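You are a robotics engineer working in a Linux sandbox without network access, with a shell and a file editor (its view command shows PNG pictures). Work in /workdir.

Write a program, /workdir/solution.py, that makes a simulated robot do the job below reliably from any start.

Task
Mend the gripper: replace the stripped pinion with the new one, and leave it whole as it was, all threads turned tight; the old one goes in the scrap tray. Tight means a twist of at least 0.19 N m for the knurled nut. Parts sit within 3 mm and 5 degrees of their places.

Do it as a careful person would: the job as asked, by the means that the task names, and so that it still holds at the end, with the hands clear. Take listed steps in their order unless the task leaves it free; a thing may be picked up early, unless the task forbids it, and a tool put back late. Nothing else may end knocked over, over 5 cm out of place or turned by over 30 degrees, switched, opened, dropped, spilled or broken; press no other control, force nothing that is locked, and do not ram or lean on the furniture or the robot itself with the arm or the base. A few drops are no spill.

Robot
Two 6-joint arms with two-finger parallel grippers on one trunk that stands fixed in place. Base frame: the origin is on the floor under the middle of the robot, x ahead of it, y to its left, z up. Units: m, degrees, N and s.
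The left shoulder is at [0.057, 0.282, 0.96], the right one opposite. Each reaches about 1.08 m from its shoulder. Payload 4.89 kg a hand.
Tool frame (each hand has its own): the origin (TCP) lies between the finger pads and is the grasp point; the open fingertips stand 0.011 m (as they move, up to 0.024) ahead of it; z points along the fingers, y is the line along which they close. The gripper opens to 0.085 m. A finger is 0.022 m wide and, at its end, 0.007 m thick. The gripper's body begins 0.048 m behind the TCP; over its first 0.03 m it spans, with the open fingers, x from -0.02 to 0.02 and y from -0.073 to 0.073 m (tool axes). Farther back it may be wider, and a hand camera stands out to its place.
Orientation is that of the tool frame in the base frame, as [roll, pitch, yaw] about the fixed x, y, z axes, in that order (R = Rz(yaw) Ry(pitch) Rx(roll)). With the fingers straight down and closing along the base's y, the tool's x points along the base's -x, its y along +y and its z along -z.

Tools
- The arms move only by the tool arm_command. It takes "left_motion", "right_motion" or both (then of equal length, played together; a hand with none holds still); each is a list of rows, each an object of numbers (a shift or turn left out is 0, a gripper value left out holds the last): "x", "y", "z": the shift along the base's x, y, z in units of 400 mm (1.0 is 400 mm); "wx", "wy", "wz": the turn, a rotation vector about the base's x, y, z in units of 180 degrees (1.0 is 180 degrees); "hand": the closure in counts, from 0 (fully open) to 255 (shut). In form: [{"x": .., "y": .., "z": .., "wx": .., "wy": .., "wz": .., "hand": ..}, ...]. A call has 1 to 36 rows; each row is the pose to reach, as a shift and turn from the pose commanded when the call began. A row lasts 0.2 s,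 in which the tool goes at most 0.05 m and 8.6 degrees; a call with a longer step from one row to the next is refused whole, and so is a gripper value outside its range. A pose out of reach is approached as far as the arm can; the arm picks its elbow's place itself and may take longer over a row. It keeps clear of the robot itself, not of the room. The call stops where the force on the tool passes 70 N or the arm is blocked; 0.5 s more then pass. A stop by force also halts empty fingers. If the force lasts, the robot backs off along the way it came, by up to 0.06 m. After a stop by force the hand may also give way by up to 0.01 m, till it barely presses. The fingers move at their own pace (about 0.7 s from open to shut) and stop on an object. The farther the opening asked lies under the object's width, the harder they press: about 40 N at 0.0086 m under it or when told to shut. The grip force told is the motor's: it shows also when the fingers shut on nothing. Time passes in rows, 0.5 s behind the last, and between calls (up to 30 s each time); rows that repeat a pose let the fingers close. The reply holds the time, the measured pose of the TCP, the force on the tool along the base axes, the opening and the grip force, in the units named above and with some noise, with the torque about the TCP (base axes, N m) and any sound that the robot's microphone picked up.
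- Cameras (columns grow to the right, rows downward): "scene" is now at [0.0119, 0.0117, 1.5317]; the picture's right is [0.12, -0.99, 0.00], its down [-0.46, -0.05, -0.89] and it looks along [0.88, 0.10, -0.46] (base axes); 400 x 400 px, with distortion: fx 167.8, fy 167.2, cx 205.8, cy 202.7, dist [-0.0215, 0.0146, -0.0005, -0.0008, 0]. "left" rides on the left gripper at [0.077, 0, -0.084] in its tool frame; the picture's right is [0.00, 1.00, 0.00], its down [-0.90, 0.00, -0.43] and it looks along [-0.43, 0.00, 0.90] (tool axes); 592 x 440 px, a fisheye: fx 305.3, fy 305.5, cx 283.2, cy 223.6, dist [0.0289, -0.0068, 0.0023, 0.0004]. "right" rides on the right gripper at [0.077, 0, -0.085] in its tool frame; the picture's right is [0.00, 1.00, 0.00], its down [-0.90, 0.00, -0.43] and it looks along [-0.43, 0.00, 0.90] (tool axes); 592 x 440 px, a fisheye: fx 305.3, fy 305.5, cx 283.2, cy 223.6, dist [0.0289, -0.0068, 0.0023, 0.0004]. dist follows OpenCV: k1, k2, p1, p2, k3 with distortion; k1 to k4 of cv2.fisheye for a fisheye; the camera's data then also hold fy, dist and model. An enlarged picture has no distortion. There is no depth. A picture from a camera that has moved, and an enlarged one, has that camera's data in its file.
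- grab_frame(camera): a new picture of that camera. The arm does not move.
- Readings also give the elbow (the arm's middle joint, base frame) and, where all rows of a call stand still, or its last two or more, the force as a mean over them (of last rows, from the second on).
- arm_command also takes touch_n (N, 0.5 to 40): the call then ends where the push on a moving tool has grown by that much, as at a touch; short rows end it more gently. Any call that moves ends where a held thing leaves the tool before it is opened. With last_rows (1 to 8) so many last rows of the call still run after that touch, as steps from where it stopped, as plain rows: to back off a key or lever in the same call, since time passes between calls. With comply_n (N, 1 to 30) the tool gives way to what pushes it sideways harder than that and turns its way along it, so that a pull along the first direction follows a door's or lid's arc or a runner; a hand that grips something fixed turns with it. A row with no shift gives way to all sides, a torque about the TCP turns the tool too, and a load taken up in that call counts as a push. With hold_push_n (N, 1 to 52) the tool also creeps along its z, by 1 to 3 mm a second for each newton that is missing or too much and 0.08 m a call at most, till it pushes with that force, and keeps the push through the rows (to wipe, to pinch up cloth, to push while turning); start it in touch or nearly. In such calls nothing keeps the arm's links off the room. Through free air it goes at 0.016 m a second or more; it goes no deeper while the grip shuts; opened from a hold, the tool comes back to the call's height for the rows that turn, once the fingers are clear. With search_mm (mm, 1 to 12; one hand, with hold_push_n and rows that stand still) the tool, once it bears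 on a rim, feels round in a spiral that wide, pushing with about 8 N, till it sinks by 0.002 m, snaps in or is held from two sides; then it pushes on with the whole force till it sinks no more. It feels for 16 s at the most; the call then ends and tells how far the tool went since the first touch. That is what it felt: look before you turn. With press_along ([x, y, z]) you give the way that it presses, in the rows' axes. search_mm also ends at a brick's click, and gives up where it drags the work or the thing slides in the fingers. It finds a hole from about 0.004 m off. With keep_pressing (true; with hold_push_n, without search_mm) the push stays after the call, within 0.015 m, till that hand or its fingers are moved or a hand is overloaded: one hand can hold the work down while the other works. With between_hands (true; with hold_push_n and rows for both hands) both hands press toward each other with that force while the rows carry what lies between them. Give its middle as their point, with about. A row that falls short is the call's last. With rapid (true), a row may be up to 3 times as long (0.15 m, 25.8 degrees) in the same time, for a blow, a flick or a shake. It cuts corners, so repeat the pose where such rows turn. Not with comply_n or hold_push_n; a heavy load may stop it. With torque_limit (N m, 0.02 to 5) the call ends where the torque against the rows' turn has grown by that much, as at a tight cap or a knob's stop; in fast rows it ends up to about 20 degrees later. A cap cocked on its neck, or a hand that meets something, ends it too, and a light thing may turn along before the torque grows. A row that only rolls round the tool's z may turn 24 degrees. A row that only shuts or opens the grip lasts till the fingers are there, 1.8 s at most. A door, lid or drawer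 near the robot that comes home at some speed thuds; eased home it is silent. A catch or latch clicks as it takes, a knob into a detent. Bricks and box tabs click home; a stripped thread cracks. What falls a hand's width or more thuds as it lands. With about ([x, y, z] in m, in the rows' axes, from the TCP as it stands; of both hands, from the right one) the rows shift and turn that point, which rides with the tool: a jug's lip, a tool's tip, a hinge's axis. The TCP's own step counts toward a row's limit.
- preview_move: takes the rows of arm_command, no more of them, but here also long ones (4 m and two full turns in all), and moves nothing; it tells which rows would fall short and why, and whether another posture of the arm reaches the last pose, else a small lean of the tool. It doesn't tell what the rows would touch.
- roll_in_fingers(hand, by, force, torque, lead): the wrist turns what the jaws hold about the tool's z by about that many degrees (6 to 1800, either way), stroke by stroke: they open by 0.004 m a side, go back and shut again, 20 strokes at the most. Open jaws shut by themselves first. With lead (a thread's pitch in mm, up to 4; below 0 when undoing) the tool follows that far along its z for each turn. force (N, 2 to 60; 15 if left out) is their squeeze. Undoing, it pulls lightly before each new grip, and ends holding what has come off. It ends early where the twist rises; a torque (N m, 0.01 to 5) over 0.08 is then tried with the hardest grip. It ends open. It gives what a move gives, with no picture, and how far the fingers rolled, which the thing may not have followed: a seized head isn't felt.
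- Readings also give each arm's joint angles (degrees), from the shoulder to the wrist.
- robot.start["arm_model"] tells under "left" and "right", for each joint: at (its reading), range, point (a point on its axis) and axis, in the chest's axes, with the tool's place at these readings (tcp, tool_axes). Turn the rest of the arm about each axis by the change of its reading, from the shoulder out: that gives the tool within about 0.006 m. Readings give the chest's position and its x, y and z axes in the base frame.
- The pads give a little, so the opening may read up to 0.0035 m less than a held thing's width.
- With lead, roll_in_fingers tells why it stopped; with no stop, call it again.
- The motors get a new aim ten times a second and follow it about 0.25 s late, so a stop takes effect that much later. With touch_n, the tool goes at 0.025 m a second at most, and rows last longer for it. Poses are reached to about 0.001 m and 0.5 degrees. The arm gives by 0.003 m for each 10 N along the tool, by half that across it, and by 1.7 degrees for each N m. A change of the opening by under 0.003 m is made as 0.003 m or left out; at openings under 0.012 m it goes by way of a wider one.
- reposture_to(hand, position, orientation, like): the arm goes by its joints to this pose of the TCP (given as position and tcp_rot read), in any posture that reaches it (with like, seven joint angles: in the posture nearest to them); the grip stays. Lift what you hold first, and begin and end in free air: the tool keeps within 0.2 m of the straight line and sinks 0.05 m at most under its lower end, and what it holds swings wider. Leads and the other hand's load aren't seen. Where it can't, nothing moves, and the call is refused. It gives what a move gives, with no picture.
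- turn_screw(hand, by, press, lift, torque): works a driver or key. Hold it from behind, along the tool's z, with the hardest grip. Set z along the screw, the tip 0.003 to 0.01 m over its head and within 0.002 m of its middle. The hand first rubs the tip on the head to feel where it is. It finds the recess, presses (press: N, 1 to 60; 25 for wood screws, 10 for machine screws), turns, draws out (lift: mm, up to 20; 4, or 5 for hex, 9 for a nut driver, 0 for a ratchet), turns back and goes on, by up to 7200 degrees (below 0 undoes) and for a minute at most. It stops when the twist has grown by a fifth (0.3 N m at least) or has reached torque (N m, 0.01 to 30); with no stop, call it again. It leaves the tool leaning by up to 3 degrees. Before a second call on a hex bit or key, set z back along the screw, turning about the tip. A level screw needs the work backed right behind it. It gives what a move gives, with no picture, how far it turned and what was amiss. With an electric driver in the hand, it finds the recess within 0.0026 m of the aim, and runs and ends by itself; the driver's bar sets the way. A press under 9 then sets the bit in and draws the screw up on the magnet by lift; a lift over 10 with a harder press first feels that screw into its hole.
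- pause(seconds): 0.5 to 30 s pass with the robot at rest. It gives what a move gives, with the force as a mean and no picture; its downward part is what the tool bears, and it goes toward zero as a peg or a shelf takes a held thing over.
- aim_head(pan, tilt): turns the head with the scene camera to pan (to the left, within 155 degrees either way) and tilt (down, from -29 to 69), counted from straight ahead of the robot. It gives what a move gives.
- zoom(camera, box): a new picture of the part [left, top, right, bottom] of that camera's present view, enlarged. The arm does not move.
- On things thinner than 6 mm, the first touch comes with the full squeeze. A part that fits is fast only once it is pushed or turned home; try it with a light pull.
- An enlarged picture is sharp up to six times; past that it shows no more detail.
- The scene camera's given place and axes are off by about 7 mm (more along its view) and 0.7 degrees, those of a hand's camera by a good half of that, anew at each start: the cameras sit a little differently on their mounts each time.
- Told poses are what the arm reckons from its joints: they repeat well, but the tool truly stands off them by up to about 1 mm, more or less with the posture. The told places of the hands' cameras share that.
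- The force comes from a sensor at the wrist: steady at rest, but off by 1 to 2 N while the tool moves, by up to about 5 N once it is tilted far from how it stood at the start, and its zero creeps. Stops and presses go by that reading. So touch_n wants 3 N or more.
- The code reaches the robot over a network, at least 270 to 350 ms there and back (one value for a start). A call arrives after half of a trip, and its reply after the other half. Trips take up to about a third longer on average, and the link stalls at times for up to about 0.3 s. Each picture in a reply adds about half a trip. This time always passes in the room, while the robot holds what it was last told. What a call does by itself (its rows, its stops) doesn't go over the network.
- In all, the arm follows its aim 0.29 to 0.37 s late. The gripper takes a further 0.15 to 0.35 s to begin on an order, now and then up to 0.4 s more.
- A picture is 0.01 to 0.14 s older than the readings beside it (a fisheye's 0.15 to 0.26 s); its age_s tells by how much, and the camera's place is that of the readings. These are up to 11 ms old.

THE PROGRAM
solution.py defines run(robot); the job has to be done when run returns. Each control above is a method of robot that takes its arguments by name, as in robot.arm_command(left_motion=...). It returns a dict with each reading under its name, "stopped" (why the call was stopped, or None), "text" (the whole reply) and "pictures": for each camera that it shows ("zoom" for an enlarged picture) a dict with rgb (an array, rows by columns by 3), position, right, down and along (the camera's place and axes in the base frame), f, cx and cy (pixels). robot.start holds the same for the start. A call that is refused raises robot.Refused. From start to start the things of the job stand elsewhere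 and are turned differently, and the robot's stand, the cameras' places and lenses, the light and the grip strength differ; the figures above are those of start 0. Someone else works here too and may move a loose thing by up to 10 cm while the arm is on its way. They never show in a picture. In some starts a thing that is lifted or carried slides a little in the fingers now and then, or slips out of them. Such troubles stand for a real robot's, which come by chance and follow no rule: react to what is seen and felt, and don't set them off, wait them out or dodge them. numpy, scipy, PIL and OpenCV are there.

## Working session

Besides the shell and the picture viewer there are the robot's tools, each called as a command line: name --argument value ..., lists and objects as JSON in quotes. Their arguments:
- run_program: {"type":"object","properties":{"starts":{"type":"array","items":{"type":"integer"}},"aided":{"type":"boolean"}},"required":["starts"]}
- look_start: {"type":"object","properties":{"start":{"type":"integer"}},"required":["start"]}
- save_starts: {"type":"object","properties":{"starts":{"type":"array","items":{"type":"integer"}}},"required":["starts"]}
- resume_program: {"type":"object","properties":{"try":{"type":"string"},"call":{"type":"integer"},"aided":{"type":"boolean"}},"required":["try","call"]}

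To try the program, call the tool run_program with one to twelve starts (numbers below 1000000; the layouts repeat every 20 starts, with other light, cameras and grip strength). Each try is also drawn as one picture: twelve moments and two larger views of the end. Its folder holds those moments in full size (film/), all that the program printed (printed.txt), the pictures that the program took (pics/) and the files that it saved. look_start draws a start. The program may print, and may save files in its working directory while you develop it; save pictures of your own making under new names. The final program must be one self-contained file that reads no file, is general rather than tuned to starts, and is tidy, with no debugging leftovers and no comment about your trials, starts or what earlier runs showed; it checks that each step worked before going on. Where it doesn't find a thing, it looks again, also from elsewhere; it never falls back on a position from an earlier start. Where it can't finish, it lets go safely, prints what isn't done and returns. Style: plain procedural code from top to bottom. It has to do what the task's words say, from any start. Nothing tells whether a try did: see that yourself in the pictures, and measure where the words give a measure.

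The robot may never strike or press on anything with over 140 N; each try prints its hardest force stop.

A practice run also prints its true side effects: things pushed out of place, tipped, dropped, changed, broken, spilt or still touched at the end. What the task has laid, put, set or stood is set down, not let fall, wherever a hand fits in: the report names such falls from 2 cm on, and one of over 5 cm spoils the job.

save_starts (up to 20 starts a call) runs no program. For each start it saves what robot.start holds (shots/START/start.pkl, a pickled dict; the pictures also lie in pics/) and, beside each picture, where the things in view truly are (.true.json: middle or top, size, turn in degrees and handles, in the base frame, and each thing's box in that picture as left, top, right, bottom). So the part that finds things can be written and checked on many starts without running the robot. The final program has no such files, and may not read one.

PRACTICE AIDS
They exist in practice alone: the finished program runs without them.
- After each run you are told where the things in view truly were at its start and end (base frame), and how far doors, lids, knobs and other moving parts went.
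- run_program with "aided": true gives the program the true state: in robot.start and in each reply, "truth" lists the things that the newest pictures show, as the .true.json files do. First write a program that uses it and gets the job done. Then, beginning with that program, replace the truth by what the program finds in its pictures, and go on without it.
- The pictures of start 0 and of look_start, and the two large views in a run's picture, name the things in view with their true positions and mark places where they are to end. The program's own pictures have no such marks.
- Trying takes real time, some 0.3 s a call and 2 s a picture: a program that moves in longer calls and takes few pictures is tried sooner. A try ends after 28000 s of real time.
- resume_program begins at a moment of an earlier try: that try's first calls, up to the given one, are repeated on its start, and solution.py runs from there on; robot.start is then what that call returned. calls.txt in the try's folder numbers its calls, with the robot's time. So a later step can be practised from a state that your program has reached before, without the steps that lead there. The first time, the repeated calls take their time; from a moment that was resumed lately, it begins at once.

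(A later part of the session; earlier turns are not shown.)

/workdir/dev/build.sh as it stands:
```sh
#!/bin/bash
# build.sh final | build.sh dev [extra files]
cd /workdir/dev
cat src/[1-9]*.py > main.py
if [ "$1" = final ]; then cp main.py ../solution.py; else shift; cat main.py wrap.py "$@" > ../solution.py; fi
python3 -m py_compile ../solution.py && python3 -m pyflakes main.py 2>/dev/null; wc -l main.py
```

```bash
cd /workdir; cat dev/src/5_*.py; cat dev/src/8_*.py
```

```text
# ---------------------------------------------------------------- finding things

def zoom(camera, middle, half):
    left, top = int(middle[0] - half), int(middle[1] - half)
    box = [left, top, left + int(2 * half), top + int(2 * half)]
    picture = call("zoom", camera=camera, box=box)["pictures"]["zoom"]
    tip, axes = measured_pose()
    return {"rgb": picture["rgb"], "cache": {}, "told f": picture["f"], "f": picture["f"],
            "centre": np.array([picture["cx"], picture["cy"]]), "eye": 1000 * np.array(picture["position"]),
            "axes": np.array([picture["right"], picture["down"], picture["along"]]),
            "tip": tip, "hand": axes, "width": opening(),
            "load": np.array(PARTS[job["held"]]["size"]) / 2 + 3 if job["held"] else (0, 0)}


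def look(point, radius):
    """An enlarged picture, from the working hand's camera, of what lies within about radius of a point."""
    tip, axes = measured_pose()
    sight = CAMERA_AXES @ ((point - tip) @ axes - CAMERA_PLACE - job["mount"][:3])
    aside = np.hypot(*sight[:2]) + 1e-6
    camera = job["robot"].start["pictures"][job["hand"]]
    size = np.array(camera["rgb"].shape[1::-1])
    middle = [camera["cx"], camera["cy"]] + camera["f"] * np.arctan2(aside, sight[2]) * sight[:2] / aside
    half = np.clip(camera["f"] * radius / np.linalg.norm(sight), 49, size.min() / 2 - 1)
    return mounted(zoom(job["hand"], np.clip(middle, half, size - half), half), job["mount"])


def tones(view, points):
    """Log red/green, log blue/green and log brightness where a grid of points falls in the picture; nan where unseen."""
    rgb = sample(blurred(view), pixels(view, points))
    hidden = (rgb.sum(2) == 0) | behind_hand(view, points.reshape(-1, 3)).reshape(points.shape[:2])
    logs = np.log(np.dstack([rgb, rgb.mean(2)]) + 6)
    return np.where(hidden[..., None], np.nan, logs[..., [0, 2, 3]] - logs[..., [1]] * [1, 1, 0])


def likeness(view, points, colour):
    """How well the picture shows a colour at a grid of points: 1 at best, 0.5 at the edge of its range."""
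    middle, spread = COLOURS[colour]
    distance = (((tones(view, points) - job["table tone"] - middle) / spread) ** 2).sum(2)
    return np.nan_to_num(1 / (1 + distance ** 2 / 2))


def on_model(points):
    place, axes = job["model"]
    return place + np.asarray(points, float) @ axes.T


def part_box(name, place):
    half = np.array(PARTS[name]["size"]) * [0.5, 0.5, 0]
    return np.array([place - half, place + half + PARTS[name]["size"][2] * UP])


def model_boxes(without=None):
    fitted = [part_box(name, PARTS[name]["seat"]) for name in job["fitted"] if name != without]
    return np.array([*BLOCK_BOXES, *fitted])


def model_shape(view, place, axes, extra=()):
    """The model's edges as it is built up now, less those that it hides from this view."""
    edges = [BLOCK, *extra] + [put(NUT, PARTS[name]["seat"]) for name in job["fitted"] if "nut" in name]
    edges = np.concatenate(edges if "bracket" in job["fitted"] else edges + [POSTS])
    eye = (view["eye"] - place) @ axes
    crossings = (model_boxes()[:, :, None] - edges[:, 0]) / (eye - edges[:, 0] + 1e-9)
    enter, leave = crossings.min(1).max(2), crossings.max(1).min(2)
    return edges[~((enter < leave) & (enter * np.linalg.norm(eye) > 2)).any(0)]


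def scan_for_model(view, places, yaws, radius):
    """The likeliest rough poses of the model near some places, the best first, each as score, place and axes."""
    extra = [put(PLATE, 77 * UP)] if "bracket" in job["fitted"] else []
    results = [spot(view, model_shape(view, place, LEVEL, extra)[::2], [(place, rz(yaw)) for yaw in yaws], radius)
               for place in places]
    return sorted(results, key=lambda result: -result[0])


def head_guesses():
    """Rough places of the model, as the head's camera sees it from one direction after another."""
    camera = job["robot"].start["pictures"]["scene"]
    for pan, tilt in ((0, 42), (0, 47), (20, 42), (-20, 42)):
        call("aim_head", pan=pan, tilt=tilt)
        view = zoom("scene", (camera["cx"], camera["cy"]), 0.37 * camera["f"])
        middle = on_plane(view, np.array(view["rgb"].shape[1::-1]) / 2, job["table"] * UP)
        places = middle + grid(np.arange(-200, 151, 50), np.arange(-250, 251, 50)).reshape(-1, 3)
        for score, place, axes in scan_for_model(view, places, (-15, 0, 15), 28):
            red, blue, _ = tones(view, place + grid((-10, 0, 10), (-8, 0, 8), 83) @ axes.T).mean((0, 1))
            if score > 0.2 and red > 0.1 and blue < -0.5:
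                yield place
                break


def see_model(view, place, axes, radius):
    """Fit the model near a pose and, if it is there, remember that pose."""
    poses = [(place, axes @ rz(yaw)) for yaw in (-2, -1, 0, 1, 2)]
    place, axes, quality = locate(view, model_shape(view, place, axes), poses, radius)
    if quality > 0.5:
        job["model"] = place, axes
    return quality > 0.5


def overview(place):
    travel(at_height(place, 230) - [50, 0, 0], LEVEL)
    return look(at_height(place, 40), 1000)


def view_model(tip_on_model, yaw, tilt=LEVEL):
    """Hover over a point of the model, turned by yaw against it, and measure afresh where the model stands."""
    for attempt in range(3):
        travel(at_height(on_model(tip_on_model), CLEAR), job["model"][1] @ rz(yaw) @ tilt)
        if see_model(look(on_model(50 * UP), 85), *job["model"], 5 + 10 * attempt):
            return
        place, axes = job["model"]
        places = place + grid(np.arange(-120, 121, 40), np.arange(-120, 121, 40)).reshape(-1, 3)
        score, place, axes = scan_for_model(overview(place), places, yaw_of(axes) + np.arange(-30, 31, 5), 22)[0]
        if score > 0.2:
            job["model"] = place, axes
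    raise Mishap("the model can't be made out")


def hand_points(width):
    """Points on the undersides of the fingers, their linkage, the gripper's body and its camera."""
    finger = [grid(np.linspace(-reach, reach, 5), width / 2 + np.linspace(0, out, count), z)
              for reach, out, count, z in ((11, 7, 2, 0), (11, 13, 3, 6), (14, 15, 4, 30), (18, 35, 6, 40))]
    body = [grid(np.linspace(-20, 20, 7), np.linspace(0, 73, 12), 70),
            grid(np.linspace(-100, 38, 20), np.linspace(0, 30, 5), 92)]
    half = np.concatenate([points.reshape(-1, 3) for points in finger + body])
    return np.concatenate([half, half * [1, -1, 1]])


def clearance(tip, axes, width, name):
    """The hand's least distance from the model and from the loose parts other than the named one."""
    points = tip + hand_points(width) @ axes.T
    groups = [(*job["model"], model_boxes(name))]
    groups += [(*pose, part_box(other, 0 * UP)[None]) for other, pose in job["loose"].items() if other != name]
    gaps = []
    for place, frame, boxes in groups:
        local = ((points - place) @ frame)[:, None]
        outside = np.maximum(boxes[:, 0] - local, local - boxes[:, 1])
        gaps.append((np.linalg.norm(np.maximum(outside, 0), axis=2) + np.minimum(outside.max(2), 0)).min())
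    return min(gaps)


def free_spots(view, colour, wish, width, stretch=0, yaw=0, height=0):
    """Places on a surface of one colour with room for a disc that is stretched along yaw, the nearest to wish first."""
    points = on_model(grid(np.arange(-220, 81, 2), np.arange(-330, 331, 2), height))
    free = cv2.medianBlur((likeness(view, points, colour) > 0.3).astype(np.uint8), 5)
    for place in job["blocked"] + [place for place, _ in job["loose"].values()]:
        free[np.linalg.norm(points - place, axis=2) < 17] = 0
    steps = np.arange(-80, 81, 2)
    x, y, _ = np.moveaxis(grid(steps, steps) @ rz(yaw), 2, 0)
    footprint = np.hypot(np.maximum(np.abs(x) - stretch / 2, 0), y) <= width / 2
    places = points[cv2.erode(free, footprint.astype(np.uint8), borderValue=0) > 0]
    return places[np.argsort(np.linalg.norm(places - wish, axis=1))]


def patches(views, name, near):
    """Points on the table or on the model where most views show a patch of the part's colour and size, the likeliest first."""
    length, width, height = PARTS[name]["size"]
    layers = np.array([grid(np.arange(-220, 141, 2), np.arange(-480, 481, 2), height / 2 + z) for z in range(0, 91, 10)])
    merit = np.zeros(layers.shape[:3], np.float32)
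    for k, layer in enumerate(layers):
        like = np.median([likeness(view, on_model(layer), PARTS[name]["colour"]) for view in views], axis=0)
        merit[k] = gaussian_filter(like, (length + width) / 16) - 1.5 * gaussian_filter(like, (length + width) / 4)
    merit[1:] *= (np.abs(layers[1:, ..., :2]) < np.array([45, 55]) + length / 2).all(3)
    peaks = (merit == maximum_filter(merit, (7, 11, 11))) & (merit > 0.06)
    points = on_model(layers[peaks])
    order = np.argsort(np.linalg.norm((points - near)[:, :2], axis=1) / 1000 - merit[peaks])
    return [point for point in points[order] if not taken(name, point)]


def lies_in(view, place, tray_colour):
    return likeness(view, at_height(place, 4) + ring(22, 0)[None, :, 0], tray_colour).mean() > 0.25


def judge(views, name, near):
    """The part's likeliest pose near a point, scored by both its edges and its colour."""
    score, middle, axes = any_pose(views, name, near, job["table"] + floor_under(views[1], near))
    inside = [middle + 0.75 * (outline(name, view, middle, axes)[None, :, 0] - middle) for view in views]
    colour = np.mean([likeness(view, points, PARTS[name]["colour"]).mean() for view, points in zip(views, inside)])
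    if name == "bracket" and tilt_of(axes) < 8 and abs(middle[2] - job["table"] - 13.5) < 2.5:
        middle, axes = middle - 7 * UP, axes @ FLIP  # its plate is this high only when it stands on its flanges
    return score * colour, middle, axes


def floor_under(view, place):
    """The height of what a part stands on: a tray's floor or the table."""
    return 4 if lies_in(view, place, "red") or lies_in(view, place, "green") else 0

# ---------------------------------------------------------------- the job

def calibrate(views, place, axes):
    """Fit the camera's mount and the model's pose to views of the whole model; returns the share of edges that agree."""
    def scene(x):
        return [(mounted(view, x[:7]), put(WHOLE, place + [x[7], x[8], 0], axes @ rz(x[9]))) for view in views]

    unknowns, quality = fit(scene, np.r_[job["mount"], 0, 0, 0], [4, 4, 4, 0.5, 0.5, 0.5, 0.7, 2, 2, 1])
    job["mount"] = unknowns[:7]
    job["model"] = place + [unknowns[7], unknowns[8], 0], axes @ rz(unknowns[9])
    return quality


def survey(guess):
    """Measure the model, the table's height and the hand camera's mount; returns whether the model is near guess."""
    job["mount"], job["table"] = np.zeros(7), TABLE
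    guess = at_height(guess, 0)
    view = overview(guess)
    places = guess + grid((-25, 25), (-25, 25)).reshape(-1, 3)
    score, place, axes = scan_for_model(view, places, np.arange(-30, 31, 3), 27)[0]
    if score < 0.2:
        return False
    job["model"] = place, axes
    job["table tone"] = np.nanmedian(tones(view, on_model(grid(np.arange(-125, -70, 3), np.arange(-70, 71, 3)))), axis=(0, 1))
    views, sightings = [], []
    for yaw in (0, 90, -90, -160):
        travel(at_height(place, 160) - [20, 0, 0], rz(yaw * job["side"]))
        view = look(place + 80 * UP, 75)
        sight = pixels(view, place + 85 * UP)
        poses = [(on_plane(view, sight, place + (85 + rise_by) * UP) - 85 * UP, axes @ rz(spin))
                 for rise_by in range(-14, 15, 2) for spin in ((-1, 0, 1) if views else (-3, -2, -1, 0, 1, 2, 3))]
        score, seen, axes = spot(view, WHOLE, poses, 14)
        if score < 0.3:
            return False
        views.append(view)
        sightings.append(seen - place)
    shifts = np.linalg.lstsq(np.vstack([np.c_[-view["hand"], LEVEL[:, :2]] for view in views]),
                             np.concatenate(sightings), rcond=None)[0]
    job["mount"][:3] = shifts[:3]
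    if calibrate(views, place + [*shifts[3:], 0], axes) < 0.6:
        return False
    travel(*nut_grip("near nut", CLEAR))
    error = feel_nut_top("near nut")
    job["table"] += error
    job["mount"][2] += error
    set_fingers(36)
    job["model"] = job["model"][0] + error * UP, job["model"][1]
    move(*nut_grip("near nut", 92), step=4, hold=2, touch_n=7)
    return calibrate(views + [look(job["tip"], 28)], *job["model"]) > 0.6


def recover():
    """After a mishap: put down what is still held, or open the fingers, and lift the hand clear."""
    if job["held"]:
        lift()
        park(job["held"])
    else:
        set_fingers(max(opening(), min(opening() + 11, 43)))
    rise()


def bring(name, destination):
    """Take a part and hand it to destination(name), beginning again after a mishap."""
    for attempt in range(7):
        try:
            if attempt:
                recover()
            if name not in job["fitted"]:
                find(name)
            if name in job["fitted"] and destination is fit_part:
                return
            if name in job["fitted"] and "nut" in name:
                unscrew(name)
            else:
                pick_up(name)
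            return destination(name)
        except Mishap as mishap:
            print(f"Trying again: {mishap}.")
    raise Mishap(f"the {name} couldn't be brought to its place")


def find_model():
    """Clear the head's view, find the model and choose the hand that will do the work."""
    for side in (1, -1):
        use_hand(side)
        step_aside()
    for guess in head_guesses():
        use_hand(1 if guess[1] > 25 else -1)
        try:
            if survey(guess):
                return
        except Mishap as mishap:
            print(f"Looking again: {mishap}.")
        step_aside()
    raise Mishap("the model gripper can't be found")


def look_over():
    """A last look: the stripped pinion is still in the scrap tray and the model is whole."""
    if not seen_in_scrap("old pinion"):
        bring("old pinion", scrap)
    view_model((0, 0, 0), 0)
    if locate(look(on_model(85 * UP), 70), WHOLE, [job["model"]], 2)[2] < 0.5:
        raise Mishap("the model doesn't look whole")


def let_go_safely():
    """Park what is held or, failing that, lower it onto whatever is below, and open the fingers."""
    try:
        recover()
    except Mishap:
        if job["held"]:
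            name = let_go()
            move(at_height(job["tip"], 2), step=5, touch_n=4)
            set_fingers(PARTS[name]["width"] + 11)


def run(robot):
    job.clear()
    job.update(robot=robot, reply=robot.start, table=TABLE, held=None, loose={}, blocked=[],
               fitted=set(PARTS) - {"new pinion"})
    steps = [("take off", name, park) for name in ("near nut", "far nut", "bracket", "collar")]
    steps += [("scrap", "old pinion", scrap)]
    steps += [("fit", name, fit_part) for name in ("new pinion", "collar", "bracket")]
    steps += [("screw on", name, screw_on) for name in ("far nut", "near nut")]
    try:
        try:
            find_model()
            while steps:
                bring(*steps[0][1:])
                del steps[0]
            look_over()
            print("The gripper is mended and the stripped pinion is in the scrap tray.")
        except Mishap as mishap:
            print(f"The job isn't done: {mishap}.")
            for verb, name, _ in steps:
                print(f"Still to do: {verb} the {name}.")
            let_go_safely()
        step_aside()
    except Mishap as mishap:
        print(f"The hand couldn't be drawn clear: {mishap}.")
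```

```bash
cd /workdir; cat dev/src/6_*.py
```

```text
# ---------------------------------------------------------------- picking up and putting down

def seat_of(name):
    return on_model(PARTS[name]["seat"]), job["model"][1]


def held_pose():
    offset, axes = job["grasp"]
    return job["tip"] + job["axes"] @ offset, job["axes"] @ axes


def hand_for(place, axes):
    """The hand's pose that brings the held part to a pose."""
    hand = axes @ job["grasp"][1].T
    return place - hand @ job["grasp"][0], hand


def grasp_tilt():
    """The lean of the hand that keeps the held part level."""
    return rz(yaw_of(job["grasp"][1])) @ job["grasp"][1].T


def let_go():
    """Note that the held part is now loose, where the hand had it; returns its name."""
    name, job["held"] = job["held"], None
    job["loose"][name] = held_pose()
    return name


def spins(name):
    """The turns that have to be tried to recognise a part."""
    return {"bracket": np.arange(-90, 90, 2), "pinion": np.arange(-12, 13, 3)}.get(name.split()[-1], [0])


def usable(name, poses, width):
    """Those poses that the arm reaches with the hand clear of known things, the roomy ones first and none like an earlier one."""
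    rooms = [(clearance(tip, hand, width + 11, name), tip, hand) for tip, hand in poses
             if -160 <= yaw_of(hand) * job["side"] <= 130 and reaches(tip, hand)]
    chosen = []
    for room, tip, hand in sorted(rooms, key=lambda entry: -min(entry[0] // 2, 2)):
        if room > 0 and all(np.linalg.norm((tip - other)[:2]) > 4 or abs(hand[:, 1] @ axes[:, 1]) < 0.9 for other, axes in chosen):
            chosen.append((tip, hand))
    if not chosen:
        raise Mishap(f"there is no room to grip the {name}")
    return chosen


def slides(name):
    """How far beside its middle a part may be gripped when something is in the way."""
    return (0, 36, -36) if name == "bracket" else (0, 5, -5)


def grips(name, place, axes):
    """The hand's poses for gripping an upright part, leaning as far as the errand needs."""
    part = PARTS[name]
    tip = place + part["grip"] * UP
    goals = [tip + 15 * UP] + [at_height(seat_of(name)[0], part["peg"] + part["grip"] + 6)] * (name != "old pinion")
    lean = max(tilt_of(leaning(goal, LEVEL)) for goal in goals)
    if name == "bracket":
        yaws = wrap(yaw_of(axes), 180) + np.array([0, 180])
    else:
        yaws = (bearing(tip) if lean > 0.1 else yaw_of(job["model"][1])) + np.array(sorted(range(-180, 180, 15), key=abs))
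    hands = [rz(yaw) @ ry(-lean * np.sign(np.cos(np.radians(yaw - bearing(tip))))) for yaw in yaws]
    return usable(name, [(tip + slide_by * rz(yaw_of(hand))[:, 0] + 11 * abs(hand[2, 0]) * UP, hand)
                         for slide_by in slides(name) for hand in hands], part["width"])


def has_colour(view, name, place):
    top = place + ring(0.38 * PARTS[name]["width"], PARTS[name]["size"][2] * (name != "bracket"))[None, :, 0]
    return likeness(view, top, PARTS[name]["colour"]).mean() > 0.12


def taken(name, point):
    """Whether another part of the same colour is known to lie at a point."""
    poses = {**{other: seat_of(other) for other in job["fitted"]}, **job["loose"]}
    for other, (place, axes) in poses.items():
        if other != name and PARTS[other]["colour"] == PARTS[name]["colour"]:
            size = np.array(PARTS[other]["size"])
            if (np.abs((point - place) @ axes - size * UP / 2) < size / 2 + [4, 4, 14]).all():
                return True
    return False


def inspect(name, place, axes):
    """Look from close by for the part standing near a place on the table, and note its pose if it is there."""
    part = PARTS[name]
    tip, hand = grips(name, place, axes)[0]
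    travel(at_height(tip, CLEAR), hand, part["width"] + 11)
    if clearance(tip + 40 * UP, hand, 50, name) > 5:
        move(tip + 40 * UP, hand, step=10, hold=1, touch_n=8)
    view = look(place + part["size"][2] / 2 * UP, part["size"][0] / 2 + 28)
    place = at_height(place, floor_under(view, place))
    poses = [(place, rz(yaw_of(axes) + spin)) for spin in spins(name)]
    place, axes, quality = locate(view, part["shape"], poses, 16)
    if quality < 0.6 or not has_colour(view, name, place) or taken(name, place + 6 * UP):
        return False
    job["loose"][name] = place, axes
    return True


def seat_yaw(name):
    """The hand's heading against the model at which it fits between the posts and the jaws."""
    return -90 * job["side"] if name == "collar" or "pinion" in name else 0


def seen_on_peg(name):
    """Look from above whether the part is on its peg, and note it as fitted or as loose there if it is."""
    part = PARTS[name]
    job["loose"].pop(name, None)
    job["fitted"].add(name)
    view_model(part["seat"], seat_yaw(name))
    job["fitted"].discard(name)
    seat, axes = job["loose"][name] = seat_of(name)
    view = look(seat + 12 * UP, part["size"][0] / 2 + 18)
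    turns = spins(name) if "pinion" in name else (-1, 0, 1)
    poses = [(seat + height * UP, axes @ rz(spin)) for height in np.arange(0, 14, 1.5) for spin in turns]
    place, axes, quality = locate(view, part["shape"], poses, 1.2)
    if quality < 0.5 or not has_colour(view, name, place):
        return False
    job["loose"][name] = np.r_[seat[:2], place[2]], axes
    if place[2] < seat[2] + 4 or "nut" in name:
        del job["loose"][name]
        job["fitted"].add(name)
    return True


def squeeze(name, width, slack=0):
    """Shut the fingers on a part that may be narrower by slack; returns whether nothing else is between them."""
    job["width"], job["least"] = width, width - slack - 2.5
    set_fingers(job["least"] - 3, hold=1)
    if opening() < job["least"]:
        raise Mishap(f"the fingers missed the {name}")
    return opening() < width + 2


def straddle(name, poses, width, slack=0):
    """Grip a part in the first of some poses at which the fingers meet nothing else."""
    for count, (tip, hand) in enumerate(poses[:9]):
        if count or np.linalg.norm((tip - job["tip"])[:2]) > 25 or abs(yaw_of(hand @ job["axes"].T)) > 20:
            travel(at_height(tip, CLEAR), hand, width + 11)
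        if not move(tip + 22 * UP, hand, width + 11, step=10, touch_n=8):
            move(tip, step=5, hold=1, touch_n=7)
        if job["tip"][2] < tip[2] + 2:
            if squeeze(name, width, slack):
                return
            set_fingers(width + 11)
    raise Mishap(f"something keeps the fingers from the {name}")


def pick_up(name):
    """Grip a part that is on the model or stands where it was last seen, and lift it clear."""
    part = PARTS[name]
    if name in job["fitted"]:
        view_model(part["seat"], seat_yaw(name))
        place, axes = job["loose"][name] = seat_of(name)
        job["fitted"].discard(name)
        straddle(name, [(place + part["grip"] * UP, axes @ rz(seat_yaw(name)))], part["width"])
    else:
        place, axes = job["loose"][name]
        straddle(name, grips(name, place, axes), part["width"], slack=4 * (name == "bracket"))
    take_hold(name, place, axes if name in ("bracket", "new pinion") else rz(yaw_of(job["axes"])))
    if abs(job["grasp"][0][0]) > 15:
        raise Mishap(f"the {name} could only be gripped by its end")


def take_hold(name, place, axes):
    """Note that the fingers now hold a part that has this pose, and lift it clear."""
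    job["grasp"] = (place - job["tip"]) @ job["axes"], job["axes"].T @ axes
    job["held"] = name
    job["loose"].pop(name, None)
    job["fitted"].discard(name)
    lift()


def lift():
    """Draw the held part straight up, gently for as long as it may be on a peg, and let it go if it is stuck."""
    place = held_pose()[0]
    if place[2] > job["table"] + 30:
        free = job["table"] + PARTS[job["held"]]["peg"] + 3 - place[2]
        start = job["tip"]
        if move(start + max(free, 8) * UP, step=4, touch_n=9):
            move(start, step=3, touch_n=15)
            raise Mishap(f"the {let_go()} is stuck")
    rise()


def check_grasp():
    """Measure how the held part lies in the fingers; returns whether it has stayed as it was gripped."""
    part = PARTS[job["held"]]
    place, axes = held_pose()
    view = look(place + part["size"][2] / 2 * UP, part["size"][0] / 2 + 12)
    offset, relative = job["grasp"]
    place, axes = view["tip"] + view["hand"] @ offset, view["hand"] @ relative
    turns = spins(job["held"]) if "pinion" in job["held"] else [0]
    seen, seen_axes, quality = locate(view, part["shape"], [(place, axes @ rz(spin)) for spin in turns], 4, tilt=2)
    if quality < 0.45 or np.linalg.norm(seen - place) > 2 or seen_axes[:, 2] @ axes[:, 2] < np.cos(np.radians(5)):
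        return False
    spin = yaw_of(axes.T @ seen_axes) * ("pinion" in job["held"])
    job["grasp"] = ((seen + place) / 2 - view["tip"]) @ view["hand"], relative @ rz(spin)
    return True


def set_down(place, hand):
    """Lower the held part till it rests on the surface at a place, let go and withdraw."""
    name = job["held"]
    tip = place - hand @ job["grasp"][0]
    travel(at_height(tip, CLEAR), hand)
    if not move(tip + 4 * UP, hand, step=10, touch_n=5):
        move(tip - 5 * UP, step=1.5, hold=1, touch_n=3)
    if job["tip"][2] > tip[2] + 8:
        job["blocked"].append(place)
        raise Mishap(f"something lies where the {name} was to go")
    let_go()
    job["loose"][name] = place, rz(yaw_of(job["loose"][name][1]))
    set_fingers(job["width"] + 11)
    move(job["tip"] + (70 if tilt_of(hand) > 45 else 25) * hand[:, 2], step=12)


def park(name):
    """Put the held part down on a free piece of table in front of the model."""
    wish = on_model([*PARKING[name], 0])
    tilt = grasp_tilt()
    steep = tilt_of(tilt) > 15
    above = at_height(on_model([-60, PARKING[name][1] / 2, 0]), CLEAR + 40 * steep)
    travel(above, job["model"][1] @ (LEVEL if steep else tilt))
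    view = look(wish, 1000)
    if steep and tilt[0, 2] > 0:  # these headings keep the forearm off the table
        yaws = (-150,) if name == "bracket" else (-150, 120)
    else:
        yaws = (0, -90, 90) if name == "bracket" else (0,)
    stretch = 68 * (name == "bracket")
    for spare, yaw in product((40, 30, 20), job["side"] * np.array(yaws)):
        hand = job["model"][1] @ rz(yaw) @ tilt
        for place in free_spots(view, "table", wish, job["width"] + spare, stretch, yaw)[:600:3]:
            tip = place - hand @ job["grasp"][0]
            if reaches(tip, hand) and clearance(tip, hand, job["width"] + 11, name) > spare / 4:
                return set_down(place, hand)
    raise Mishap(f"there is no free place for the {name}")


def seen_in_scrap(name):
    place, axes = job["loose"][name]
    return inspect(name, place, axes) and lies_in(look(place, 45), job["loose"][name][0], "red")


def scrap(name):
    """Set the held part down in the red tray and see that it lies there."""
    for shift in (130, -130, 0):
        travel(at_height(on_model([-50, shift, 0]), CLEAR + 40), LEVEL)
        places = free_spots(look(on_model([0, 1.4 * shift, 0]), 1000), "red", on_model([-100, 0, 0]), 66, height=4)
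        if len(places):
            place = (places[0] + places.mean(0)) / 2
            set_down(place, leaning(place + 35 * UP, rz(bearing(place))))
            if not seen_in_scrap(name):
                raise Mishap(f"the {name} doesn't lie in the scrap tray")
            return
    raise Mishap("the scrap tray can't be found")


# ---------------------------------------------------------------- parts that have fallen or been moved

def examine(name, near):
    """Look at a point from three sides for the part in any attitude; returns a score, its middle and its axes."""
    above = at_height(near, CLEAR + 10)
    above[0] = min(above[0], job["model"][0][0] + 40)  # the leaflet stands behind the model
    views = []
    for yaw in (-90, 0, 90):
        travel(above, job["model"][1] @ rz(yaw * job["side"]), 60)
        views.append(look(near, PARTS[name]["size"][0] / 2 + 22))
    return judge(views, name, near)


def righting(name, axes, hand):
    """The hand's tilt that would level a part gripped like this, and the nearest to it that the table allows."""
    top = axes[:, 2] @ hand
    wanted = wrap(np.degrees(np.arctan2(-top[0], top[2])) - 60) + 60
    return wanted, np.clip(wanted, -30, 75 if name == "bracket" else 55)


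def askew_grips(name, middle, axes):
    """The hand's poses for gripping a part in any attitude, those from which it can be righted best first."""
    waist = middle + {"nut": 3, "pinion": -5.5}.get(name.split()[-1], 0) * axes[:, 2]
    if name == "bracket":
        yaws = np.degrees(np.arctan2(-axes[0, 1], axes[1, 1])) + np.array([0, 180])
    elif 20 < tilt_of(axes) < 160:
        yaws = np.degrees(np.arctan2(axes[1, 2], axes[0, 2])) + np.array([0, 180])
    else:
        yaws = bearing(middle) + np.array(sorted(range(-180, 180, 15), key=abs))
    hands = [rz(yaw) @ ry(lean) for lean in (0, -30, 25) for yaw in yaws]
    hands.sort(key=lambda hand: abs(np.subtract(*righting(name, axes, hand))) // 20)
    poses = []
    for depth, slide_by, hand in product((6, 2), slides(name), hands):
        tip = waist - depth * hand[:, 2] + (slide_by + 14 * hand[2, 0] * (waist[2] < job["table"] + 6)) * hand[:, 0]
        poses.append((tip + max(job["table"] + 2 + 11 * abs(hand[2, 0]) - tip[2], 0) * UP, hand))
    return usable(name, poses, PARTS[name]["size"][1])


def stand_up(name, middle, axes):
    """Move a part that lies askew or on the model to the table, as upright as one tilt of the hand gets it.

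    A bracket that lies on its back is stood on one end, past the vertical, so that it tips over the right way up.
    """
    size = np.array(PARTS[name]["size"])
    straddle(name, askew_grips(name, middle, axes), size[1], slack=size[1] / 4)
    frame = job["axes"] @ ry(-righting(name, axes, job["axes"])[1])
    hand = job["tip"] + hand_points(opening()) @ job["axes"].T
    below = min(((hand - middle) @ frame[:, 2]).min(), -np.abs(frame[:, 2] @ axes) @ size / 2)
    ahead = 40 * (name == "bracket" and tilt_of(axes) > 120)
    take_hold(name, middle + frame @ [ahead, 0, below], frame)
    park(name)


def search(name):
    """Look for the part round the model and then to either side of it; returns its middle and axes."""
    last = job["loose"].get(name, job["model"])[0]
    for shifts in ((-120, 0, 120), (-200, -260, -320), (200, 260, 320)):
        views = [overview(on_model((-20, shift, 0))) for shift in shifts]
        for point in patches(views, name, last)[:3]:
            score, middle, axes = examine(name, point)
            if score > (0.1 if "pinion" in name else 0.19) and not taken(name, middle):
                return middle, axes
    raise Mishap(f"the {name} can't be found")


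def find(name):
    """Find a part that isn't known to be fitted: where it was last, on its peg or anywhere else, and stand it up if need be."""
    if name in job["loose"]:
        last, axes = job["loose"][name]
        if last[2] < job["table"] + 30:
            if inspect(name, last, axes):
                return
        elif np.linalg.norm((last - seat_of(name)[0])[:2]) < 25 and seen_on_peg(name):
            return
    for _ in range(5):
        middle, axes = search(name)
        place = middle - PARTS[name]["size"][2] / 2 * UP
        if tilt_of(axes) < 15 and place[2] < job["table"] + 9 and inspect(name, place, axes):
            return
        stand_up(name, middle, axes)
    raise Mishap(f"the {name} can't be stood upright")


# ---------------------------------------------------------------- fitting parts onto the block

def probe(place, axes):
    """Bring the held part slowly down to a pose; returns how far short of it something holds the part up."""
    tip, hand = hand_for(place, axes)
    move(tip, hand, step=2, hold=2)
    return measured_pose()[0][2] - tip[2]


def line_up(name, yaw):
    """Hover over the part's seat and measure both the block and the grasp; returns the axes that the part is to have."""
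    view_model(PARTS[name]["seat"], yaw, grasp_tilt())
    if not check_grasp():
        raise Mishap(f"the {name} has shifted in the fingers")
    period = {"bracket": 180, "new pinion": TOOTH}.get(name, 1)
    return job["model"][1] @ rz(period * round((yaw + yaw_of(job["grasp"][1])) / period))


def onto_peg(name, axes):
    """Feel the held part onto its peg, trying to either side if it doesn't sink; returns the place that let it on."""
    seat, peg = seat_of(name)[0], PARTS[name]["peg"]
    move(*hand_for(at_height(seat, peg + 10), axes), step=20)
    move(*hand_for(at_height(seat, peg + 3), axes), step=3, hold=1, touch_n=5)
    seat = seat - (measured_pose()[0] - job["tip"]) / 2
    for x, y in ((0, 0), (1.3, 0), (-1.3, 0), (0, 1.3), (0, -1.3), (2.6, 0), (-2.6, 0)):
        place = seat + rz(yaw_of(job["axes"])) @ [x, y, 0]
        move(*hand_for(at_height(place, peg + 2), axes))
        if probe(at_height(place, peg - 3.5), axes) < 2.2:
            return place
        move(job["tip"] + 5.5 * UP)
    raise Mishap(f"the {name} doesn't go onto its peg")


def mesh_with_racks(place, axes):
    """Lower the pinion to the racks and turn it till its teeth go between theirs; returns the axes at which they do."""
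    move(*hand_for(at_height(place, RACK_TOP + 3), axes), step=4, touch_n=7)
    for spin in (0, 4, -4, 8, -8, 12, -12, 2, -2, 6, -6, 10, -10):
        move(*hand_for(at_height(place, RACK_TOP + 2), axes @ rz(spin)))
        if probe(at_height(place, RACK_TOP - 3.5), axes @ rz(spin)) < 1.8:
            return axes @ rz(spin)
        move(job["tip"] + 5.5 * UP)
    raise Mishap("the pinion doesn't mesh with the racks")


def fit_part(name):
    """Slide the held pinion, collar or bracket down to its seat, let go and see that it sits there."""
    part = PARTS[name]
    axes = line_up(name, seat_yaw(name))
    place = onto_peg(name, axes)
    if name == "new pinion":
        axes = mesh_with_racks(place, axes)
    move(*hand_for(at_height(place, part["seat"][2] + 2), axes), step=3, touch_n=8)
    if probe(at_height(place, part["seat"][2] - 1.5), axes) > 4:
        raise Mishap(f"the {name} doesn't go home")
    let_go()
    set_fingers(part["width"] + 11)
    if not (seen_on_peg(name) and name in job["fitted"]):
        raise Mishap(f"the {name} doesn't sit in its place")
```

```bash
cd /workdir; cat dev/src/7_*.py; cat dev/wrap.py; cat dev/rs.sh dev/show.sh dev/ctx.sh dev/ed.py
```

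```text
# ---------------------------------------------------------------- the knurled nuts

def nut_yaw(name):
    return bearing(seat_of(name)[0]) - yaw_of(job["model"][1])


def nut_grip(name, height, yaw=None):
    """The hand's pose with its axis through a nut and its fingertips at a height; it leans only if it has to."""
    stud = seat_of(name)[0]
    hand = leaning(at_height(stud, 103), job["model"][1] @ rz(nut_yaw(name) if yaw is None else yaw))
    dip = 19 * np.hypot(*hand[:2, 2])
    return at_height(stud, 95) + (height + dip - 95) * hand[:, 2], hand


def feel_nut_top(name):
    """Press lightly on the nut's top with nearly shut fingers; returns how much higher it is than a seated nut's."""
    top = at_height(seat_of(name)[0], 97.6)
    hand = nut_grip(name, 97)[1]
    move(top + 14 * UP, hand, 14, step=20)
    move(top - 14 * UP, step=1.5, touch_n=4)
    move(job["tip"] - 2 * UP, hold=2)
    height = measured_pose()[0][2] - 7 * np.hypot(*hand[:2, 2]) - top[2]
    move(job["tip"] + 7 * UP)
    return height


def grip_deep(name, yaw):
    """Take the whole knurl in the hardest grip, which the bracket's flanges allow only near one heading of the hand."""
    move(*nut_grip(name, 93, yaw), 32, step=20)
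    move(*nut_grip(name, 86.5, yaw), step=3, hold=1, touch_n=7)
    zero = reading("torque")[2]
    set_fingers(0, hold=1)
    if abs(opening() - PARTS[name]["width"]) > 2:
        job["fitted"].discard(name)
        job["loose"][name] = seat_of(name)
        raise Mishap(f"the fingers missed the {name}")
    return zero


def sweep(name, way, height, limit):
    """One stroke of the wrist with a light grip, upwards (1) or downwards (-1); returns whether it ended early."""
    tip = nut_grip(name, height)[0]
    if np.linalg.norm(np.cross(tip - job["tip"], job["axes"][:, 2])) > 0.3 or job["tip"][2] < job["table"] + 90:
        move(tip, width=32)
    roll(-way * STROKE / 2 - wrist_angle(), rise=(tip - job["tip"]) @ job["axes"][:, 2])
    bite = 1.0 * (way < 0 and height > 93)
    if roll(way * STROKE, rise=way * STROKE / 360 - bite, before=22 - way / 2, after=32, torque_limit=limit):
        set_fingers(32)
        return True
    return False


def unscrew(name):
    """Break a nut loose, undo it with strokes of the wrist and lift it off its stud."""
    view_model(PARTS[name]["seat"], 0)
    move(*nut_grip(name, 106, -ARC), 32, step=20)
    for _ in range(2):
        grip_deep(name, -ARC)
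        roll(2 * ARC, step=4, after=32)
    for stroke in range(11):
        if sweep(name, 1, 91.5 + min(stroke, 1), 0.3) or stroke < 6:
            continue
        tip, hand = nut_grip(name, THREAD_START + PARTS[name]["grip"])
        move(tip, hand)
        set_fingers(0, hold=2)
        slack = reading("mean force")[2]
        move(tip + 2.5 * UP, hold=2)
        pull = slack - reading("mean force")[2]
        move(tip)
        if pull < 2.5 and squeeze(name, PARTS[name]["width"]):
            return take_hold(name, at_height(seat_of(name)[0], THREAD_START), rz(yaw_of(hand)))
        set_fingers(32)
    raise Mishap(f"the {name} doesn't come off")


def tighten(name):
    """Turn the nut on in small steps with the hardest grip; returns the twist that it has borne at least twice."""
    twists = [0.0, 0.0]
    for arc in range(4):
        zero = grip_deep(name, ARC)
        for _ in range(6):
            if twists[-2] < TIGHT + 0.1:
                roll(-ARC / 3, hold=1)
                twists = sorted(twists + [reading("torque")[2] - zero])
        set_fingers(32)
        if twists[-2] >= TIGHT + 0.1 or arc and twists[-2] < 0.1:
            break
    return twists[-2]


def screw_on(name):
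    """Set the held nut on its stud, run it down with a light grip, tighten it and feel that it is down."""
    onto_peg(name, line_up(name, nut_yaw(name)))
    let_go()
    set_fingers(32)
    del job["loose"][name]
    job["fitted"].add(name)
    move(*nut_grip(name, 94))
    for stroke in range(12):
        snug = sweep(name, -1, 94 if stroke < 2 else 92, 0.08 if stroke > 4 else 0.15)
        if (snug and stroke > 4 or stroke > 7) and tighten(name) > TIGHT + 0.06:
            move(job["tip"] + 20 * UP)
            if feel_nut_top(name) > 1.5:
                raise Mishap(f"the {name} has bound above its seat")
            return
    raise Mishap(f"the {name} doesn't come tight")



# ======== development wrapper
import pickle as _pk, time as _tm, traceback as _tb, sys as _sy
_LOG = open('log.txt', 'w'); _N = [0]; _DEPTH = [0]; _T0 = _tm.time(); _TRUTH = {}
def _f(v):
    if isinstance(v, dict): return v.get('name', 'dict')
    if callable(v): return v.__name__
    if isinstance(v, np.ndarray):
        if v.shape == (3, 3): return 'R(%.1f,%.1f)' % (yaw_of(v), np.degrees(np.arccos(min(v[2, 2], 1))))
        return str(np.round(v, 2).tolist()).replace(' ', '') if v.size <= 11 else 'arr%s' % (v.shape,)
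    if isinstance(v, (tuple, list)): return '(' + ','.join(_f(e) for e in v[:4]) + (',..%d' % len(v) if len(v) > 4 else '') + ')'
    if isinstance(v, (float, np.floating)): return '%.3g' % v if abs(v) < 100 else '%.1f' % v
    return str(v)
def _log(*a):
    _LOG.write('%6.1f ' % job['reply']['clock'] + ' ' * _DEPTH[0] + ' '.join(str(e) for e in a) + '\n'); _LOG.flush()
def _tr(r):
    for t in r.get('truth') or []:
        if 'centre' in t and any(k in t['name'] for k in ('nut', 'pinion', 'collar', 'bracket', 'rack', 'body')):
            _log('   T', t['name'], [round(1000 * c) for c in t['centre']], 'yaw', t['yaw'], 'tilt', t['tilt'])
def _wrap(name, entry=True):
    fn = globals()[name]
    def inner(*a, **k):
        head = name + _f(a) + (str({x: _f(y) for x, y in k.items()}) if k else '')
        if entry: _log('>', head)
        _DEPTH[0] += 1
        try: r = fn(*a, **k)
        except Mishap as e:
            _DEPTH[0] -= 1; _log('!', name, e); raise
        _DEPTH[0] -= 1
        if r is not None or not entry: _log('<', name if entry else head, '=', _f(r))
        return r
    inner.__name__ = name
    globals()[name] = inner
_play = play
def play(rows, **k):
    try: return _play(rows, **k)
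    finally:
        r = job['reply']; h = job['hand']; p = measured_pose()
        extra = [l for l in r['text'].split('\n') if not l.startswith(('chest', 'head', 'left', 'right', 'clock', 'stopped'))]
        _log('.', _sy._getframe(2).f_code.co_name, len(rows), np.round(p[0], 1).tolist(), 'e', np.round(p[0] - rows[-1][0], 1).tolist(), _f(p[1]), 'j6 %.0f' % wrist_angle(), 'F', r.get(h + '_mean force', r.get(h + '_wrist_force')), 'Tz', r[h + '_torque'][2], 'w %.1f' % opening(), 'g', r[h + '_gripper_force'], (r['stopped'] or '')[:110], extra or '')
_zoom = zoom
def zoom(camera, middle, half):
    rb = job['robot']; z = rb.zoom; got = []
    class _R:
        start = rb.start; Refused = rb.Refused
        def zoom(self, **k): got.append(z(**k)); return got[0]
    job['robot'] = _R()
    try: v = _zoom(camera, middle, half)
    finally: job['robot'] = rb
    _N[0] += 1; f = _sy._getframe(1)
    while f.f_code.co_name in ('look', 'inner', 'overview'): f = f.f_back
    v['name'] = 'v%03d_%s' % (_N[0], f.f_code.co_name)
    cv2.imwrite(v['name'] + '.png', v['rgb'][:, :, ::-1])
    _pk.dump({**{k: x for k, x in v.items() if k not in ('rgb', 'cache')}, 'truth': got[0].get('truth'), 'camera': camera, 'job': {k: x for k, x in job.items() if k not in ('robot', 'reply')}}, open(v['name'] + '.pkl', 'wb'))
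    _log('LOOK', v['name']); _tr(got[0])
    return v
for _n in ('survey', 'bring', 'pick_up', 'find', 'inspect', 'park', 'scrap', 'set_down', 'fit_part', 'onto_peg', 'mesh_with_racks', 'unscrew', 'screw_on', 'tighten', 'recover', 'view_model', 'check_grasp', 'feel_nut_top', 'seen_on_peg', 'grip_deep', 'seen_in_scrap', 'examine', 'stand_up', 'search', 'straddle', 'look_over') + tuple(globals().get('_MORE', ())):
    if _n in globals(): _wrap(_n)
for _n in ('locate', 'scan_for_model', 'calibrate', 'usable', 'patches', 'free_spots', 'floor_under', 'probe', 'has_colour'):
    if _n in globals(): _wrap(_n, False)
_run = run
def run(robot):
    try: _run(robot)
    except Exception:
        _log(_tb.format_exc()); print(_tb.format_exc()[-600:])
    _log('END mount', _f(job.get('mount')), 'table', job['table'], 'real', round(_tm.time() - _T0), 'cpu', round(_tm.process_time()))
#!/bin/bash
# rescue summary
awk '/THROW/{print; name=$3} /> examine/{e=$0; t=""} /   T /{if(e!="")last[$3" "$4" "$5]=$0} /< (examine|inspect|stand_up|search)|> stand_up|> set_down|  ! (straddle|take_hold|stand_up|search|find|park)|< patches/{print}' /workdir/runs/$1/log.txt | sed -E 's/ +/ /g; s/, /,/g; s/< patches.*\) = /< patches /; s/\.[0-9]+(,|\])/\1/g' | cut -c1-130
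#!/bin/bash
# show.sh dir from to [T]
awk -v a=$2 -v b=$3 '$1>=a && $1<=b' /workdir/runs/$1/log.txt | { if [ -z "$4" ]; then grep -v '   T '; else cat; fi; } | sed -E -e 's/< (locate|scan_for_model|calibrate|free_spots|patches|grasp_pose)\(.*\)(\{.*\})? = /< \1 = /' -e 's/, /,/g' -e 's/stopped in row/stop/' -e 's/ +/ /g' | cut -c1-${W:-150}
#!/bin/bash
# ctx.sh dir nth before after [truth regex]
f=/workdir/runs/$1/log.txt
grep -vE "   T |LOOK" $f > /tmp/ctx0.txt; [ -n "$5" ] && awk -v r="$5" '!/LOOK/ && (!/   T / || $0 ~ r)' $f > /tmp/ctx0.txt
n=$(grep -n '> recover' /tmp/ctx0.txt | sed -n "$2p" | cut -d: -f1)
sed -n "$((n-$3)),$((n+$4))p" /tmp/ctx0.txt | sed -E -e 's/< (locate|scan_for_model|calibrate|free_spots|patches|grasp_pose|has_colour|floor_under)\(.*\)(\{.*\})? = /< \1 = /' -e 's/, /,/g' -e 's/stopped in row/stop/' -e 's/ +/ /g' -e 's/\((left|right) hand\)//' | cut -c1-${W:-140}
def sub(f,a,b):
    p='/workdir/dev/src/'+f; s=open(p).read(); assert s.count(a)==1,(f,a,s.count(a)); open(p,'w').write(s.replace(a,b))
def fn(f,name,new):
    """replace a top-level function by new text"""
    import re
    p='/workdir/dev/src/'+f; s=open(p).read(); i=s.index('def %s('%name)
    m=re.search(r'\n\n\n(?=\S)',s[i:]); j=i+m.start()+1 if m else len(s)
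    t=s[:i]+new.lstrip('\n')+s[j:]
    open(p,'w').write(t if new else s[:i]+s[j+2:])
```

```bash
cd /workdir; dev/build.sh dev; ls runs | tail -3; df -h /workdir | tail -1
```

```text
1311 main.py
026_start110
027_start110
028_start110
/dev/vda        252G  3.3G   78G   5% /
```

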